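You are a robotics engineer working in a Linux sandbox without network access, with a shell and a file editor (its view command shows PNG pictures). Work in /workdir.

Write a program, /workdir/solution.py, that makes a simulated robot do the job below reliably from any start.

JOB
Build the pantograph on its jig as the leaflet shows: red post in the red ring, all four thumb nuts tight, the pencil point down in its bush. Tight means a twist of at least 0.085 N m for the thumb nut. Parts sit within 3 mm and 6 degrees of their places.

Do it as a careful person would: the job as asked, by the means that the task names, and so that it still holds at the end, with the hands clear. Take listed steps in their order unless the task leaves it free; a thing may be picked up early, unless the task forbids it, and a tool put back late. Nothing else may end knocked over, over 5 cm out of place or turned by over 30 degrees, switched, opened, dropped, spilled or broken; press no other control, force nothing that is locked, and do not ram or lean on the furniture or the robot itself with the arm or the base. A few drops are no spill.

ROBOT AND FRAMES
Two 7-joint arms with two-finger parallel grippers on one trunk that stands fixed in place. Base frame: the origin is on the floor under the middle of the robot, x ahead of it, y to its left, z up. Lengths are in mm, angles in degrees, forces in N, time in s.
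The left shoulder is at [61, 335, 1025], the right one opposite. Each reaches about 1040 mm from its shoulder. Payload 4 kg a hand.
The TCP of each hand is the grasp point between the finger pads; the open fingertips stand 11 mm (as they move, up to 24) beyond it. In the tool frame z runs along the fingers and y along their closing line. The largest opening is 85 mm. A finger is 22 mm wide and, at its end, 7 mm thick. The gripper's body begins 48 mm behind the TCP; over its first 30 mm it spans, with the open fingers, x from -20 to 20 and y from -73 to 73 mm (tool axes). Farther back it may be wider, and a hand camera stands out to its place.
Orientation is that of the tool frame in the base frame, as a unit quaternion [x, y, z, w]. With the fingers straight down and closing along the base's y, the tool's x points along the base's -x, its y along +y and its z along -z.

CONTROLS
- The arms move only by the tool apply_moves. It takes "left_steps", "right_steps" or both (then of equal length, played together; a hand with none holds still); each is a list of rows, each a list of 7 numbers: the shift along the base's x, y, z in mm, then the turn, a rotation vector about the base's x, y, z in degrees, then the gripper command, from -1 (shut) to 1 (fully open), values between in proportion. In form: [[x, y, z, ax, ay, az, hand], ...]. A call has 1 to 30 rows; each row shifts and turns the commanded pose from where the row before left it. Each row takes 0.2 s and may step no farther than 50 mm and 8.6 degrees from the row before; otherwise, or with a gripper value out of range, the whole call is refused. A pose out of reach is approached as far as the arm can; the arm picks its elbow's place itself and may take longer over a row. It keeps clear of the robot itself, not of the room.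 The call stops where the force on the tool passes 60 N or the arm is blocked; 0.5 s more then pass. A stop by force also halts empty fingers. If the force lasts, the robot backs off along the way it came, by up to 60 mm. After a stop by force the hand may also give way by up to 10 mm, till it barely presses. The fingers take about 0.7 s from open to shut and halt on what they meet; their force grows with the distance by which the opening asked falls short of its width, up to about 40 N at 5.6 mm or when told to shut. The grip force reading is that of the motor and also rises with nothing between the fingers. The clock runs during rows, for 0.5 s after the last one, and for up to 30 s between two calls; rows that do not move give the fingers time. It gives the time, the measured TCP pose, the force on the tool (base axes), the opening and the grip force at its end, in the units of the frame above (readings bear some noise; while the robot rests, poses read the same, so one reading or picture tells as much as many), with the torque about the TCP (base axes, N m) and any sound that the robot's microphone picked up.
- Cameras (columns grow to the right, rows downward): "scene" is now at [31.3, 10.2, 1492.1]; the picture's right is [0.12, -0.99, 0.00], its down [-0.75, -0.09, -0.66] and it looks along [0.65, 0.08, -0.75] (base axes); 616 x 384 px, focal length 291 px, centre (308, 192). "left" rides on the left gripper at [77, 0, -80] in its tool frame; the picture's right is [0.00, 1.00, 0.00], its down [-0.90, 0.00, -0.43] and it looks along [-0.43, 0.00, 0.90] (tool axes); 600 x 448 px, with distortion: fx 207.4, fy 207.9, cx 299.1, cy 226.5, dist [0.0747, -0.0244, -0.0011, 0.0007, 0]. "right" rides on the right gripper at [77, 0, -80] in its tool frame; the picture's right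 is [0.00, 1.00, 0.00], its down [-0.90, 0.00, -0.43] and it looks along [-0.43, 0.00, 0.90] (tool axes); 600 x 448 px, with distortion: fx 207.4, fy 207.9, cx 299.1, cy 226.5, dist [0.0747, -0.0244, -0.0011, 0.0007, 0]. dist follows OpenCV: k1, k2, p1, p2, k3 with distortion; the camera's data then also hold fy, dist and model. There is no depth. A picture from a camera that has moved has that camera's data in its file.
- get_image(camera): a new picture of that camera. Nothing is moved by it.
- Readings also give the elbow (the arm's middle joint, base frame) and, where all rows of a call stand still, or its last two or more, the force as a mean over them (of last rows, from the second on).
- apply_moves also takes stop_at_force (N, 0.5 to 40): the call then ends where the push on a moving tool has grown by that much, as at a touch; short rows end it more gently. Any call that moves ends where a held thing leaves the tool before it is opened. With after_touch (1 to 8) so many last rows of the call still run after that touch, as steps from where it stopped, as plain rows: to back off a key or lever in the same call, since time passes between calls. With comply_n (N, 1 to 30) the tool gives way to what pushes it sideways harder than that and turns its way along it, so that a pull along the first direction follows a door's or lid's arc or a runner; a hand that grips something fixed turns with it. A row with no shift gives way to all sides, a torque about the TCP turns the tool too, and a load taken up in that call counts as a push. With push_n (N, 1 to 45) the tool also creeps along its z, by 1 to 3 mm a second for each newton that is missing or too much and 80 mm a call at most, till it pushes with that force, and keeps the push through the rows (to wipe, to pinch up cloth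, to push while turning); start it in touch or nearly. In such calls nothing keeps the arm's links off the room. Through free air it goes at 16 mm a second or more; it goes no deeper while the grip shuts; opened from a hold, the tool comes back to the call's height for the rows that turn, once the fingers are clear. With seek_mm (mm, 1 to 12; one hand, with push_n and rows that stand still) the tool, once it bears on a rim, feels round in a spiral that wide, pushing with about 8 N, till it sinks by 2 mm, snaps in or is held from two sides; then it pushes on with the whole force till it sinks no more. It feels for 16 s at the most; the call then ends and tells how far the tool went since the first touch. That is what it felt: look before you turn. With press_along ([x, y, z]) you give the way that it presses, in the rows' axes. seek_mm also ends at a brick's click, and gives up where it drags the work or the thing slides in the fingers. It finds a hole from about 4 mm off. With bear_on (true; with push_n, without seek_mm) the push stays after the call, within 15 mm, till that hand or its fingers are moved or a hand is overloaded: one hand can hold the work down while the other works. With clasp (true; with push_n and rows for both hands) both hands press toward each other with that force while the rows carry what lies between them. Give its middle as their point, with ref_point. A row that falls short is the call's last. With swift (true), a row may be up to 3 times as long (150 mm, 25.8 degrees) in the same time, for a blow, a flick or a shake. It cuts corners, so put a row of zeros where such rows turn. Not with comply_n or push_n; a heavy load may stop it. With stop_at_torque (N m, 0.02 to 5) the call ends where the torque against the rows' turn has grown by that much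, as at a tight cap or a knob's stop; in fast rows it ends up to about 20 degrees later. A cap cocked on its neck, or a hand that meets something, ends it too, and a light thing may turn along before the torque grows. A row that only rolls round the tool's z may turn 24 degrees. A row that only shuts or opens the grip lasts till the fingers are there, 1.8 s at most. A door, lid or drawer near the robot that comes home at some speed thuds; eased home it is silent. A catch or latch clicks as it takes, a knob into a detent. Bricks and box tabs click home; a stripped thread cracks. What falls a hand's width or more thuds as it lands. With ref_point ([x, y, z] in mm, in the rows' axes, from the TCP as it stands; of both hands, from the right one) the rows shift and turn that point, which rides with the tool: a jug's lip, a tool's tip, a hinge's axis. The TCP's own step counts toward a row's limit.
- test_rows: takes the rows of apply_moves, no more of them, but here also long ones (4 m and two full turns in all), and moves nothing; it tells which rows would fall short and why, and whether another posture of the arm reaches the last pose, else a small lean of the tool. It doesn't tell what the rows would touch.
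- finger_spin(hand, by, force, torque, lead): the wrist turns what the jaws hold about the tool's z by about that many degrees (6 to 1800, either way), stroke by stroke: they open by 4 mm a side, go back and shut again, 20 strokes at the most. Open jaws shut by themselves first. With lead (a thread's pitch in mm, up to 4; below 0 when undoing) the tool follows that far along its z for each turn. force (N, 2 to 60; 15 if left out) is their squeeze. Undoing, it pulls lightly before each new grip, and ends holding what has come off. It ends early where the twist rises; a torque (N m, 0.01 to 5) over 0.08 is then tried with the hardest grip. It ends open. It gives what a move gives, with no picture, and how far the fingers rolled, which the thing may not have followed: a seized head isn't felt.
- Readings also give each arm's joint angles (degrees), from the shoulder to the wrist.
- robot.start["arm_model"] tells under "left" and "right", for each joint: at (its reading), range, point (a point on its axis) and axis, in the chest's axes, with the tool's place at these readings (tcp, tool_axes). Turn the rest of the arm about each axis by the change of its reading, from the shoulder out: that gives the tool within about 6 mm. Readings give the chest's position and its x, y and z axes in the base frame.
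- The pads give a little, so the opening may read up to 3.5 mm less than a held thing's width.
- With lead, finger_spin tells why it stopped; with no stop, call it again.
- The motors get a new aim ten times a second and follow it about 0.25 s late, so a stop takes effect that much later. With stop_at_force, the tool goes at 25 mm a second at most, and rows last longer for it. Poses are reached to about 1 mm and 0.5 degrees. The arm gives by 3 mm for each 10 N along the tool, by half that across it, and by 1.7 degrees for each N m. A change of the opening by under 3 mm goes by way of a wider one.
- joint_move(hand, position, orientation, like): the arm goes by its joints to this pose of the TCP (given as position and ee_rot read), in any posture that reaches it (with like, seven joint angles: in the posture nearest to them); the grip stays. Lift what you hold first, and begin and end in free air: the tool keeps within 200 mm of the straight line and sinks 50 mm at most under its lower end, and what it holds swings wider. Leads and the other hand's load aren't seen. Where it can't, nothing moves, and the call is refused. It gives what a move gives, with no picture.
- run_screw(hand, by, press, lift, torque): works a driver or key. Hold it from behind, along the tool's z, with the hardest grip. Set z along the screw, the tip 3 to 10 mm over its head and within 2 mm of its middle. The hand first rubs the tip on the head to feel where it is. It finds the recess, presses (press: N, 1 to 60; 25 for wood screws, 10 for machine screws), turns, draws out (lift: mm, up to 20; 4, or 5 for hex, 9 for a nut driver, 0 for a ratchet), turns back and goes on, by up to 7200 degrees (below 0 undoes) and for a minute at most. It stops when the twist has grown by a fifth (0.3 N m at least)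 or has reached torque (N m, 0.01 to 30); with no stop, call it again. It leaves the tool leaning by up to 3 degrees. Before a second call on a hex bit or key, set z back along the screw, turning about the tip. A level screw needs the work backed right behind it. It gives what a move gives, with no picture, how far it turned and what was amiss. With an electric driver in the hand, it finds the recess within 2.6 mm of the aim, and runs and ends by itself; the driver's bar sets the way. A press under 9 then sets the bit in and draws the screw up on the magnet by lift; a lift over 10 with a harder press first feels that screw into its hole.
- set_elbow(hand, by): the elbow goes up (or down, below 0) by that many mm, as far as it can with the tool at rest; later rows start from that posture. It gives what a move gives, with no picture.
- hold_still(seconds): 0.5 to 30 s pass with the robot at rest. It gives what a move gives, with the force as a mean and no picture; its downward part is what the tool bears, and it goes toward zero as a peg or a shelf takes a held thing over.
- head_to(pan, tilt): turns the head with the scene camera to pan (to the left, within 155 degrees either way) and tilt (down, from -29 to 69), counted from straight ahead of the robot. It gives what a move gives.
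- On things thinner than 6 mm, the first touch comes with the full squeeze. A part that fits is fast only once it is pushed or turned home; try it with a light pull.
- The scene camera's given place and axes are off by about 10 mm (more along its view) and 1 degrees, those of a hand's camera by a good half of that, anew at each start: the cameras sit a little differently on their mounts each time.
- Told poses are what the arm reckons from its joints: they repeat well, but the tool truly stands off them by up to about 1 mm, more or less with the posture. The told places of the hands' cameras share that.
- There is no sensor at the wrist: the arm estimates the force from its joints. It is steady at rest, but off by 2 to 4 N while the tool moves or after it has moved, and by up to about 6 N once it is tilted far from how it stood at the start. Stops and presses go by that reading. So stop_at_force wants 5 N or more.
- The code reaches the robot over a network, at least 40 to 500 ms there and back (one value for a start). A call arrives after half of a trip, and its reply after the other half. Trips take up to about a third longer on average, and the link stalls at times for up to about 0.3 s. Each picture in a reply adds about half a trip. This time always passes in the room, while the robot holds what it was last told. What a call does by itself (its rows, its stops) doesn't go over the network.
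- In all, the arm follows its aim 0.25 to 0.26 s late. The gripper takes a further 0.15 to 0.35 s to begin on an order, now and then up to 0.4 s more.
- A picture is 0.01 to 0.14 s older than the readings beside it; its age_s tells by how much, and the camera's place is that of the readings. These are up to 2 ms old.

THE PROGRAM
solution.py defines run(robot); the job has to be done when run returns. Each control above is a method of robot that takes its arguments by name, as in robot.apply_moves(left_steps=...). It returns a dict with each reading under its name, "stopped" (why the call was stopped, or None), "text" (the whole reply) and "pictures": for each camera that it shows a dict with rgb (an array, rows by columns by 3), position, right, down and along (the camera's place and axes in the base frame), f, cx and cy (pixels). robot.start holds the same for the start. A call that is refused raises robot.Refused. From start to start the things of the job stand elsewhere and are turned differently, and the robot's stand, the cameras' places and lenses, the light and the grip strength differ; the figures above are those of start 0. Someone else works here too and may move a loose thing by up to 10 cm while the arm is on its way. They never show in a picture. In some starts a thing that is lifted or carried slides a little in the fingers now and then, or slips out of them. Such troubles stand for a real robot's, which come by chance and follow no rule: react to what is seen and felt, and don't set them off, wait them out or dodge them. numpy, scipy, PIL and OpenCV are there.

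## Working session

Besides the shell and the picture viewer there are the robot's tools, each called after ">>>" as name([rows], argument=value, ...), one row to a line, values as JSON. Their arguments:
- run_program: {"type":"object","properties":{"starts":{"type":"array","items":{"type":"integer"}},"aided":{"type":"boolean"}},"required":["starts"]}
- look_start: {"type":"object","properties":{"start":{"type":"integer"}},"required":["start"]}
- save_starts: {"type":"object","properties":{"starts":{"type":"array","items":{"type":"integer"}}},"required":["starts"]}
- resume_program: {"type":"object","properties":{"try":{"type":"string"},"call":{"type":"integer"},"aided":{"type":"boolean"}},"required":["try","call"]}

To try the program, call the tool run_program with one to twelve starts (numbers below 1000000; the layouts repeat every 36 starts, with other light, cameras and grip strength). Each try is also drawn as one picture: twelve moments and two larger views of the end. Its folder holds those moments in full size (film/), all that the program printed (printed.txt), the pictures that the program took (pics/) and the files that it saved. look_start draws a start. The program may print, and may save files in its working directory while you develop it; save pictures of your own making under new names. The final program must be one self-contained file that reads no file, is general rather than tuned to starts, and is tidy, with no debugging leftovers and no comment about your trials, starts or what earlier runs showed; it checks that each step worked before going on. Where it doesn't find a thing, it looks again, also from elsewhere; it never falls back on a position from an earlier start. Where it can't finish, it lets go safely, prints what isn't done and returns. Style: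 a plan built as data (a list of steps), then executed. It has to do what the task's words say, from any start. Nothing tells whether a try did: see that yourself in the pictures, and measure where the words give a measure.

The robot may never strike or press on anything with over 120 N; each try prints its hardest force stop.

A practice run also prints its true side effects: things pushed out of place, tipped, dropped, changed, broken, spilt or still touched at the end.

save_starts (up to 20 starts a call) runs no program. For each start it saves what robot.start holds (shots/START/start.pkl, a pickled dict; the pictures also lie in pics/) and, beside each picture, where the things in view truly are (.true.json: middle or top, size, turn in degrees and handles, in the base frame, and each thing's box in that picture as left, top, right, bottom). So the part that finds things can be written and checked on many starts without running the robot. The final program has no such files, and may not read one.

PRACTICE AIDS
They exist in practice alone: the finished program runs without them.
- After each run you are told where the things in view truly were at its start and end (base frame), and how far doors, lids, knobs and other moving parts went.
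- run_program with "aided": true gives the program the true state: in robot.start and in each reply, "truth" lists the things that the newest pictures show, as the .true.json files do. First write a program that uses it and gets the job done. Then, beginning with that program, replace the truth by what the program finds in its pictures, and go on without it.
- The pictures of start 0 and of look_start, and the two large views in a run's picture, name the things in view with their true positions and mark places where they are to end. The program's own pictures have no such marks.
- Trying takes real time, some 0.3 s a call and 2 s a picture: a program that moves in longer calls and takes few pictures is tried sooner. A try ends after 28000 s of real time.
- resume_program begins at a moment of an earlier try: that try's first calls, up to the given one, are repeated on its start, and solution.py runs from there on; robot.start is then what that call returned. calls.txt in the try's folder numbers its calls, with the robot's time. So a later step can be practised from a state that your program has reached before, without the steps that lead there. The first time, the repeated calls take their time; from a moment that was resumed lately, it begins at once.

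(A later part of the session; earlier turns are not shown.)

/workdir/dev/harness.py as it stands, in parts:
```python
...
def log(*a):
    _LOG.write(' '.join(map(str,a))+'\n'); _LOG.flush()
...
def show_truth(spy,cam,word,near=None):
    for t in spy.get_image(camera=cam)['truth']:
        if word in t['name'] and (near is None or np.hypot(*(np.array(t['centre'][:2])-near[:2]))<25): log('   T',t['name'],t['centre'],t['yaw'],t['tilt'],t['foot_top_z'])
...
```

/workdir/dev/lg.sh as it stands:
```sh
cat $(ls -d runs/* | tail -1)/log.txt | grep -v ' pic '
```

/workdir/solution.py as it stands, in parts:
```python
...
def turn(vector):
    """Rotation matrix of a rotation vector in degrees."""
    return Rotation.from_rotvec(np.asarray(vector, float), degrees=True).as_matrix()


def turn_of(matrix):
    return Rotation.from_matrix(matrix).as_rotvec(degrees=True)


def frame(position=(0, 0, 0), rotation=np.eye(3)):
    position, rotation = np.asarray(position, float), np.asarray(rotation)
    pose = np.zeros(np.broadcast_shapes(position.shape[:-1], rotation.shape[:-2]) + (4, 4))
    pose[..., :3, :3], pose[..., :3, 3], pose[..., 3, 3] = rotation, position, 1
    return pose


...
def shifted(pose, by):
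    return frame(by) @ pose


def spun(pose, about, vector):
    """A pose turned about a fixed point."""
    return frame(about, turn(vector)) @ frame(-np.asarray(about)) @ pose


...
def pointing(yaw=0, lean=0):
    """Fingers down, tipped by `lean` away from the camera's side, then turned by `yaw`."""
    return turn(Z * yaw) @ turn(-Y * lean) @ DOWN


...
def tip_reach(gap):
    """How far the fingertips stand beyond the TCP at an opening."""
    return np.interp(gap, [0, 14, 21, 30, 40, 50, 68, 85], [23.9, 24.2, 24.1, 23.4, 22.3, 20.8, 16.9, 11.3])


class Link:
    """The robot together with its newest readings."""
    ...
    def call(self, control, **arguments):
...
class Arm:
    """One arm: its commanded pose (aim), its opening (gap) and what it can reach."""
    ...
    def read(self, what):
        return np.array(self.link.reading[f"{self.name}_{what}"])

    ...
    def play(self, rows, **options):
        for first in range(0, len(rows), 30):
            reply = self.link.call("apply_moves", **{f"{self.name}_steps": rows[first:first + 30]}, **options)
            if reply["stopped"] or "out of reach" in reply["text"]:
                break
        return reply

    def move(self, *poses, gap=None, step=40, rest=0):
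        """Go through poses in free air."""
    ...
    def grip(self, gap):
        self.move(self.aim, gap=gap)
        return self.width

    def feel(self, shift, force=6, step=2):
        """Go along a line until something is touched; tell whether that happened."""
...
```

```bash
cd /workdir && grep -v ' pic ' runs/010_start0/log.txt | cut -c1-420 | tail -12; cat > dev/exp3.py <<'E'
RING=np.array([600,71.3,753]); A=RING+[169.6,0,0]; LP=RING+[84.8,53,0]; RP=RING+[84.8,-53,0]
def tcp(point,R,x=0,gap=21): return frame(np.array(point,float)-R@[x,0,tip_reach(gap)],R)
def raw(L,poses,gap):
    rows=[]
    for p in poses:
        row=np.round([*(p[:3,3]-L.aim[:3,3]),*turn_of(p[:3,:3]@L.aim[:3,:3].T)],1)
        L.aim=frame(L.aim[:3,3]+row[:3],turn(row[3:])@L.aim[:3,:3]); rows.append([*row.tolist(),round(2*gap/85-1,3)])
    L.gap=gap
    return rows
def run(robot):
    link=Link(robot); L=Arm(link,'left'); R=Arm(link,'right'); L.gap=28
    q=pointing(30,20)@turn(Z*180); g=tcp(A+Z*(28.3+4),q,x=-6)
    L.move(g)
    def tz(): return float(L.read('torque')[2])
    for i in range(20):
        fw=[shifted(spun(g,A,-Z*8.4*k),-Z*.023*k) for k in range(1,13)]
        rows=raw(L,[g],19)+raw(L,fw,19)+raw(L,fw[-1:],28)
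        g=shifted(g,-Z*.28)
        rows+=raw(L,[spun(g,A,-Z*8.4*k) for k in range(11,-1,-1)],28)
        L.play(rows)
    show_truth(robot,'left','nut',A)
    for gap,opt in ((17.5,{}),(0,dict(stop_at_torque=.15)),(0,dict(stop_at_torque=.25)),(0,{}),(0,{})):
        L.move(g,gap=28); L.grip(gap); link.call('hold_still',seconds=1); z=tz()
        L.play(raw(L,[spun(g,A,-Z*4*k) for k in range(1,11)],gap),**opt)
        a=tz(); link.call('hold_still',seconds=1); b=tz()
        if opt: L.aim=L.pose
        L.grip(28); c=tz(); link.call('hold_still',seconds=1); d=tz()
        log('   torque',gap,opt,z,a,b,c,d); show_truth(robot,'left','nut',A)
    L.move(g); L.move(shifted(g,Z*60)); 
    g=tcp([685,-133,759],pointing(180,0)); L.move(frame([600,300,900],pointing(180)))
    g=tcp([685,-133,759],pointing(-180,0))
    R.move(shifted(g,Z*80),gap=34); R.move(shifted(g,Z*15)); R.move(g,rest=3,step=5); R.grip(0); R.move(shifted(g,Z*70))
    g=tcp(RP+Z*(29+3),pointing(-180,0)); R.move(shifted(g,Z*40)); R.move(shifted(g,Z*3),step=10,rest=3); R.move(shifted(g,-Z*1),step=1,rest=2)
    show_truth(robot,'right','nut',RP); R.grip(28)
    g=tcp(RP+Z*(29+3),pointing(-40,0)); R.move(g)
    for i in range(8):
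        fw=[shifted(spun(g,RP,-Z*23*k),-Z*0*k) for k in range(1,13)]
        rows=raw(R,[g],19)+raw(R,fw,19)+raw(R,fw[-1:],28)
        g=shifted(g,-Z*.77)
        rows+=raw(R,[spun(g,RP,-Z*23*k) for k in range(11,-1,-1)],28)
        R.play(rows); show_truth(robot,'right','nut',RP)
    link.call('finger_spin',hand='right',by=360,lead=1,torque=.13); R.aim=R.pose; R.gap=R.width; show_truth(robot,'right','nut',RP)
    R.move(shifted(R.aim,Z*70))
    q=pointing(0,12)@turn(Z*180); P=np.array([784,-157.5,825]); g=tcp(P-Z*16,q,gap=8,x=-2)
    R.move(shifted(g,Z*50),gap=24); robot.get_image(camera='right'); R.move(g,step=10,rest=2); R.grip(0); robot.get_image(camera='right'); R.move(shifted(g,Z*75)); show_truth(robot,'right','pencil')
    g=tcp(RING+[0,-106,36+85-16],q,gap=8,x=-2)
    R.move(shifted(g,Z*20)); R.move(shifted(g,Z*4),rest=3); show_truth(robot,'right','pencil'); R.feel(-Z*38,step=2); show_truth(robot,'right','pencil'); R.grip(24); R.move(shifted(R.aim,Z*50)); show_truth(robot,'right','pencil')
E
cat src/*.py dev/exp3.py dev/harness.py > solution.py
```

```text
rel (0, 0, 0) (0, 0, 0) r t 521.7 [659.3, -57.6, 829.8] 0.0 -0.5 -0.3 F [-1.3, 1.0, -0.5] Tz 0.11 w 18.8 0.0
rel (0, 0, -0.3) (0, 0, -96) r t 522.6 [658.9, -57.5, 829.6] -0.6 -0.3 -0.3 F [-1.0, 0.8, -0.4] Tz 0.09 w 18.8 0.1 right hand out of reach, approached as far as the arm can: row 1 (row 1: joint 7 at its end (1 is at the shoulder); short by 0.0 mm and 24.0 degrees)
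rel (0, 0, 0) (0, 0, 0) r t 524.0 [659.0, -57.6, 829.5] -0.6 -0.3 -0.3 F [-0.9, 0.9, -0.7] Tz 0.11 w 29.7 0.2
rel (0, 0, 0) (0, 0, 96) r t 526.7 [658.9, -57.2, 829.1] 95.8 -0.6 -0.1 F [-0.6, 0.2, -0.1] Tz 0.16 w 29.7 0.1
rel (0, 0, 0) (0, 0, 0) r t 527.9 [658.7, -57.1, 830.1] 95.6 -0.6 -0.1 F [-0.8, 0.3, -0.4] Tz 0.16 w 18.8 0.0
rel (0, 0, -0.3) (0, 0, -96) r t 530.4 [658.8, -57.5, 828.6] -0.8 -0.5 -0.2 F [0.1, -0.5, 0.0] Tz -0.01 w 18.8 0.0
rel (0, 0, 0) (0, 0, 0) r t 531.7 [658.8, -57.4, 828.9] -0.6 -0.5 -0.1 F [-0.1, -0.3, 0.5] Tz 0.03 w 29.7 0.0
rel (0, 0, 0) (0, 0, 96) r t 534.6 [658.6, -57.1, 829.8] 95.4 -0.4 -0.3 F [-0.9, -0.1, -0.3] Tz 0.09 w 29.7 0.1
rel (0, 0, 0) (0, 0, 0) r t 536.0 [658.8, -57.1, 829.1] 95.4 -0.6 -0.3 F [-0.7, 0.0, -0.4] Tz 0.09 w 18.8 0.0
rel (0, 0, -0.3) (0, 0, -96) r t 538.4 [658.9, -57.8, 829.2] -1.0 -0.6 -0.2 F [-1.2, -0.4, 0.6] Tz -0.02 w 18.8 0.0
rel (0, 0, 0) (0, 0, 0) r t 539.7 [659.0, -57.8, 829.2] -0.8 -0.6 -0.2 F [-1.1, -0.3, 0.9] Tz -0.03 w 29.7 0.0
rel (0, 0, 0) (0, 0, 96) r t 542.7 [658.9, -57.9, 829.2] 95.6 -0.6 -0.1 F [-0.4, 0.5, -0.6] Tz -0.05 w 29.7 0.1
```

>>> resume_program(try="runs/011_start0", call=261, aided=true)

```text
start 0: the program ran to its end; ended at 954 s after 110 calls; force stops 0; side effects: none; picture: runs/013_start0/film.png
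truly, at the start (base frame, mm): black post middle [697.0, -283.0, 758.0], turned -75.0 degrees; black post middle [814.0, -196.0, 758.0], turned -178.0 degrees; black post middle [618.0, -70.0, 758.0], turned -61.0 degrees; red tracer post middle [617.0, -266.0, 742.0], turned -170.0 degrees; plain long bar middle [696.0, 370.0, 752.0], turned -173.0 degrees; short bar middle [701.0, 324.0, 752.0], turned -173.0 degrees; short bar middle [706.0, 278.0, 752.0], turned -173.0 degrees; long bar with bush middle [698.0, 416.0, 759.0], turned -173.0 degrees; short yellow pencil middle [784.0, -158.0, 782.0], turned -89.0 degrees; thumb nut middle [585.0, -135.0, 761.0], turned -89.0 degrees; thumb nut middle [635.0, -134.0, 761.0], turned -89.0 degrees; thumb nut middle [685.0, -133.0, 761.0], turned -89.0 degrees; thumb nut middle [735.0, -132.0, 761.0], turned -89.0 degrees; fittings board middle [685.0, -158.0, 748.0], turned -89.0 degrees
truly, at the end (base frame, mm): black post middle [684.0, 18.0, 762.0], turned -93.0 degrees; black post middle [769.0, 71.0, 762.0], turned 177.0 degrees; black post middle [685.0, 124.0, 762.0], turned -90.0 degrees; plain long bar middle [684.0, 124.0, 766.0], turned 148.0 degrees; short bar middle [642.0, 98.0, 772.0], turned -148.0 degrees; short bar middle [642.0, 45.0, 766.0], turned 148.0 degrees; long bar with bush middle [685.0, 19.0, 779.0], turned -148.0 degrees; short yellow pencil middle [599.0, -34.0, 795.0], turned -90.0 degrees; thumb nut middle [600.0, 71.0, 782.0], turned -90.0 degrees; thumb nut middle [769.0, 71.0, 782.0], turned -42.0 degrees; thumb nut middle [684.0, 18.0, 782.0], turned -92.0 degrees; thumb nut middle [734.0, -132.0, 761.0], turned -89.0 degrees; bar rest middle [698.0, 347.0, 742.0], turned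 -83.0 degrees; fittings board middle [684.0, -158.0, 748.0], turned -89.0 degrees; leaflet middle [919.0, 106.0, 868.0], turned -90.0 degrees
```

```bash
cd /workdir; sh dev/lg.sh | cut -c1-250 | sed -n '1,4p;20,140p' | grep -v hold_
```

```text
  #1 apply l t599.5 [768.2, 70.2, 810.7] sw 9.8 -17.6 tw -150.5 F [-0.2, 0.4, -0.9] Tz -0.25 w 28.4 0.1 j7 -55.9
  #2 apply l t606.6 [767.7, 70.3, 810.4] sw 10.1 -17.3 tw -150.1 F [0.5, -0.2, -0.8] Tz -0.11 w 28.4 0.1 j7 -56.2
  #3 apply l t613.5 [767.4, 70.2, 810.1] sw 10.1 -17.3 tw -149.9 F [0.9, 1.4, -0.3] Tz -0.18 w 28.1 0.0 j7 -56.3
  #4 apply l t620.6 [768.2, 70.8, 809.7] sw 9.8 -17.5 tw -150.0 F [2.0, 0.5, -0.5] Tz -0.21 w 28.1 0.0 j7 -56.1
  #20 apply l t730.9 [767.9, 70.5, 805.2] sw 10.2 -17.4 tw -150.0 F [0.7, 1.9, -0.2] Tz -0.09 w 28.1 0.0 j7 -56.6
  #21 apply l t737.8 [768.3, 70.1, 805.5] sw 10.0 -17.5 tw -150.1 F [0.1, 1.1, -0.6] Tz -0.16 w 27.7 0.0 j7 -56.4
   T thumb nut [769.0, 71.0, 782.0] -32.0 0 [776.0, 788.0]
  #23 apply l t739.1 [767.9, 70.4, 805.0] sw 9.9 -17.5 tw -150.1 F [0.0, 0.8, -0.6] Tz -0.09 w 27.7 0.2 j7 -56.4
  #24 apply l t740.6 [767.8, 70.4, 805.0] sw 9.9 -17.5 tw -150.1 F [0.2, 0.5, -0.3] Tz -0.12 w 20.8 18.1 j7 -56.4
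  #26 apply l t745.0 [767.5, 71.7, 804.9] sw -3.5 -19.7 tw 170.0 F [1.6, 0.6, -1.8] Tz -0.39 w 20.8 18.5 j7 -13.5
  #28 apply l t748.1 [768.0, 71.7, 805.5] sw -3.5 -19.8 tw 170.0 F [0.7, 0.8, -1.2] Tz -0.22 w 28.1 0.0 j7 -13.6
   torque 17.5 {} 0.15 0.41 0.39 0.25 0.28
   T thumb nut [769.0, 71.0, 782.0] -42.0 0 [776.0, 788.0]
  #31 apply l t752.0 [767.8, 71.4, 804.7] sw 10.0 -17.6 tw -150.0 F [0.7, -0.5, -1.7] Tz -0.25 w 28.1 0.0 j7 -56.5
  #32 apply l t753.4 [767.8, 70.4, 805.0] sw 10.0 -17.6 tw -150.1 F [0.3, 0.4, -1.2] Tz -0.27 w 20.5 40.1 j7 -56.5
  #34 apply l t756.4 [767.7, 70.6, 805.0] sw 8.4 -18.4 tw -154.5 F [0.3, 1.0, -0.7] Tz -0.37 w 20.5 39.3 j7 -52.1 stopped in row 3 (left hand): the torque grew by the amount asked;  is now the measured one
  #36 apply l t759.8 [767.7, 70.5, 805.1] sw 8.4 -18.6 tw -155.0 F [-0.1, 0.2, -1.4] Tz -0.23 w 28.1 0.0 j7 -51.6
   torque 0 {'stop_at_torque': 0.15} 0.26 0.36 0.37 0.25 0.22
   T thumb nut [769.0, 71.0, 782.0] -42.0 0 [776.0, 788.0]
  #39 apply l t763.0 [767.2, 69.6, 804.8] sw 10.2 -17.3 tw -150.6 F [0.7, 0.5, -0.8] Tz -0.21 w 28.1 0.1 j7 -56.1
  #40 apply l t764.3 [767.2, 69.6, 804.5] sw 10.1 -17.3 tw -150.7 F [0.4, 0.6, -1.1] Tz -0.24 w 20.5 39.6 j7 -56.1
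  #42 apply l t767.4 [767.2, 69.9, 804.4] sw 8.4 -18.4 tw -156.1 F [1.4, 0.2, -1.0] Tz -0.34 w 20.8 40.0 j7 -50.6 stopped in row 3 (left hand): the torque grew by the amount asked;  is now the measured one
  #44 apply l t770.3 [767.1, 69.9, 804.5] sw 8.2 -18.4 tw -156.6 F [1.0, -0.3, -0.4] Tz -0.15 w 28.4 0.1 j7 -50.1
   torque 0 {'stop_at_torque': 0.25} 0.24 0.4 0.42 0.25 0.22
   T thumb nut [769.0, 71.0, 782.0] -42.0 0 [776.0, 788.0]
  #47 apply l t773.4 [766.8, 69.4, 804.5] sw 10.1 -17.5 tw -150.3 F [0.9, -0.5, -0.8] Tz -0.18 w 28.4 0.1 j7 -56.4
  #48 apply l t774.9 [767.0, 70.0, 805.1] sw 10.2 -17.4 tw -150.2 F [0.9, -0.2, 0.3] Tz -0.13 w 20.5 40.0 j7 -56.4
  #50 apply l t779.3 [766.2, 71.8, 804.6] sw -3.3 -20.0 tw 170.4 F [2.0, 0.5, -0.4] Tz -0.32 w 20.8 39.9 j7 -14.3
  #52 apply l t782.5 [766.4, 71.9, 804.7] sw -3.6 -19.7 tw 169.7 F [1.7, 1.8, -1.2] Tz -0.05 w 28.4 0.0 j7 -13.5
   torque 0 {} 0.2 0.28 0.25 0.02 0.02
   T thumb nut [769.0, 71.0, 782.0] -42.0 0 [776.0, 788.0]
  #55 apply l t786.6 [767.0, 69.1, 804.9] sw 10.1 -17.3 tw -150.1 F [-0.9, 0.2, -1.3] Tz -0.07 w 28.4 0.0 j7 -56.5
  #56 apply l t788.1 [767.3, 69.6, 804.3] sw 10.0 -17.4 tw -150.2 F [-0.8, -0.3, -0.6] Tz -0.08 w 20.5 39.9 j7 -56.5
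  #58 apply l t792.6 [766.8, 71.6, 804.3] sw -3.3 -19.7 tw 170.4 F [0.8, -0.5, -0.8] Tz -0.48 w 20.8 40.1 j7 -14.2
  #60 apply l t795.9 [767.0, 71.6, 804.7] sw -3.5 -19.7 tw 169.9 F [-0.4, 0.2, -1.2] Tz -0.09 w 28.7 0.2 j7 -13.6
   torque 0 {} 0.15 0.53 0.44 0.17 0.21
   T thumb nut [769.0, 71.0, 782.0] -42.0 0 [776.0, 788.0]
  #63 apply l t799.9 [767.1, 69.9, 804.9] sw 10.0 -17.4 tw -150.3 F [1.4, -0.3, -0.4] Tz -0.04 w 28.4 0.0 j7 -56.5
  #64 apply l t801.0 [767.0, 69.8, 864.0] sw 10.0 -17.5 tw -150.5 F [-0.3, 1.1, -0.2] Tz -0.06 w 28.7 0.0 j7 -55.0
  #65 apply l t803.5 [599.7, 300.3, 900.4] sw -0.2 0.0 tw 179.8 F [0.1, 0.4, 0.8] Tz -0.24 w 28.4 0.0 j7 -1.5
  #66 apply r t806.7 [684.7, -132.8, 863.6] sw 0.0 -0.0 tw -179.9 F [-0.6, 0.0, 1.4] Tz -0.05 w 34.3 0.1 j7 -19.9
  #67 apply r t807.8 [685.1, -133.5, 798.2] sw -0.1 0.1 tw -179.9 F [0.3, 1.1, 1.2] Tz 0.16 w 34.3 0.0 j7 -20.1
  #68 apply r t809.9 [685.4, -133.3, 783.2] sw -0.0 0.1 tw -179.9 F [-0.5, 1.1, 0.9] Tz 0.17 w 34.3 0.1 j7 -20.1
  #69 apply r t811.5 [685.4, -133.3, 783.4] sw 0.0 -0.0 tw -179.9 F [-0.7, 1.1, 0.9] Tz 0.21 w 20.8 40.0 j7 -20.1
  #70 apply r t812.6 [684.9, -133.3, 853.2] sw -0.0 0.1 tw -179.9 F [0.0, 0.8, 0.7] Tz 0.11 w 20.8 39.7 j7 -19.7
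  #71 apply r t814.2 [685.0, 18.3, 849.9] sw -0.1 -0.0 tw -179.9 F [-0.2, 0.6, -0.4] Tz 0.18 w 20.8 40.2 j7 -29.6
  #72 apply r t816.3 [684.4, 18.0, 812.5] sw 0.0 -0.0 tw -179.9 F [-0.1, 1.2, 0.3] Tz 0.04 w 20.8 40.1 j7 -29.8
  #73 apply r t818.4 [684.8, 18.3, 810.3] sw 0.0 -0.0 tw -179.9 F [-0.6, 0.6, 3.7] Tz 0.04 w 20.8 39.3 j7 -29.8
   T thumb nut [684.0, 18.0, 788.0] -89.0 1 [782.0, 794.0]
  #75 apply r t820.5 [685.0, 18.3, 808.4] sw 0.0 -0.0 tw -179.9 F [-0.4, -0.1, 0.5] Tz 0.01 w 27.7 0.1 j7 -29.8
  #76 apply r t824.8 [685.0, 18.3, 809.3] sw -0.0 -0.1 tw -40.0 F [-0.8, 1.0, 1.1] Tz 0.03 w 27.7 0.1 j7 107.2
  #77 apply r t836.1 [684.6, 18.1, 808.1] sw -0.1 -0.1 tw -40.0 F [-1.3, 1.1, 0.4] Tz 0.11 w 28.1 0.0 j7 103.7
   T thumb nut [684.0, 18.0, 787.0] 0.0 0 [781.0, 793.0]
  #79 apply r t847.9 [685.0, 17.6, 807.9] sw -0.0 -0.1 tw -40.0 F [-0.4, 1.1, 0.8] Tz 0.22 w 28.1 0.1 j7 103.6
   T thumb nut [684.0, 18.0, 786.0] 89.0 0 [780.0, 792.0]
  #81 apply r t859.8 [685.1, 18.0, 807.0] sw -0.0 -0.1 tw -40.0 F [-1.2, 0.0, 0.5] Tz 0.10 w 28.1 0.0 j7 103.6
   T thumb nut [684.0, 18.0, 786.0] 179.0 0 [780.0, 792.0]
  #83 apply r t870.9 [684.9, 17.4, 805.9] sw 0.0 -0.0 tw -39.6 F [-1.3, -0.7, 0.2] Tz 0.11 w 28.1 0.0 j7 103.3
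   T thumb nut [684.0, 18.0, 785.0] -91.0 0 [779.0, 791.0]
  #85 apply r t882.6 [684.8, 18.3, 805.4] sw -0.0 -0.1 tw -39.8 F [0.1, -0.4, 0.6] Tz 0.01 w 28.1 0.0 j7 104.9
   T thumb nut [684.0, 18.0, 784.0] -1.0 0 [778.0, 790.0]
  #87 apply r t894.5 [684.4, 18.1, 804.4] sw -0.0 -0.1 tw -39.8 F [-0.2, -0.3, 0.2] Tz -0.00 w 28.1 0.1 j7 103.6
   T thumb nut [684.0, 18.0, 783.0] 89.0 0 [777.0, 789.0]
  #89 apply r t906.2 [685.2, 18.5, 804.1] sw 0.0 -0.0 tw -39.6 F [-0.3, -0.6, 0.2] Tz -0.06 w 28.1 0.0 j7 103.8
   T thumb nut [685.0, 18.0, 783.0] 179.0 0 [777.0, 789.0]
  #91 apply r t918.0 [684.7, 17.8, 803.2] sw -0.1 0.0 tw -39.9 F [0.0, 0.0, 0.9] Tz -0.01 w 28.4 0.0 j7 104.8
   T thumb nut [684.0, 18.0, 782.0] -78.0 0 [776.0, 788.0]
  #93 finge r t931.0 [684.6, 18.7, 803.1] sw -0.0 0.2 tw -54.6 F [-0.5, -0.7, -0.3] Tz 0.04 w 31.7 0.0 j7 90.6 fingers rolled: 2.0 strokes: 2 stopped: the twist at the wrist rose to the torque asked for
   T thumb nut [684.0, 18.0, 782.0] -92.0 0 [776.0, 788.0]
  #95 apply r t932.5 [684.3, 18.9, 874.2] sw -0.1 0.1 tw -54.6 F [0.4, 1.1, -0.2] Tz 0.18 w 31.7 0.0 j7 94.2
  #96 apply r t936.4 [780.7, -157.5, 882.3] sw 0.2 -11.9 tw 179.9 F [-0.4, 1.0, 0.1] Tz -0.02 w 24.4 0.1 j7 -19.9
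  #98 apply r t939.1 [780.8, -157.2, 833.2] sw 0.1 -11.9 tw 180.0 F [-1.6, 0.9, 0.5] Tz -0.22 w 24.4 0.0 j7 -20.7
  #99 apply r t940.6 [780.8, -157.0, 833.6] sw 0.1 -11.9 tw 180.0 F [-1.7, 1.4, 0.6] Tz -0.20 w 7.6 39.5 j7 -20.7
  #101 apply r t942.1 [780.8, -157.8, 908.2] sw 0.1 -11.9 tw -179.9 F [0.2, -1.5, -0.7] Tz -0.10 w 7.6 40.2 j7 -18.9
   T short yellow pencil [783.0, -158.0, 857.0] -89.0 2 [814.0, 900.0]
  #103 apply r t944.3 [596.3, -34.7, 902.8] sw 0.0 -12.1 tw 180.0 F [0.2, 0.0, -1.1] Tz 0.14 w 7.6 39.9 j7 -42.8
  #104 apply r t945.8 [596.5, -34.5, 886.5] sw 0.1 -11.9 tw 180.0 F [0.6, -0.2, -1.4] Tz 0.07 w 7.6 39.8 j7 -43.1
   T short yellow pencil [599.0, -34.0, 835.0] -89.0 2 [793.0, 878.0]
  #106 apply r t950.7 [596.8, -34.7, 847.6] sw 0.1 -11.9 tw -179.9 F [0.4, -0.7, 0.3] Tz -0.17 w 7.6 40.1 j7 -44.3
   T short yellow pencil [599.0, -35.0, 797.0] -88.0 2 [754.0, 839.0]
  #108 apply r t952.6 [596.9, -34.6, 847.9] sw 0.1 -11.9 tw 180.0 F [0.5, -1.1, 0.2] Tz -0.18 w 24.1 0.0 j7 -44.3
  #109 apply r t953.8 [597.0, -34.9, 898.1] sw 0.1 -11.9 tw 180.0 F [-0.1, -0.3, -1.3] Tz -0.03 w 24.1 0.1 j7 -42.4
   T short yellow pencil [599.0, -34.0, 795.0] -90.0 3 [753.0, 838.0]
```

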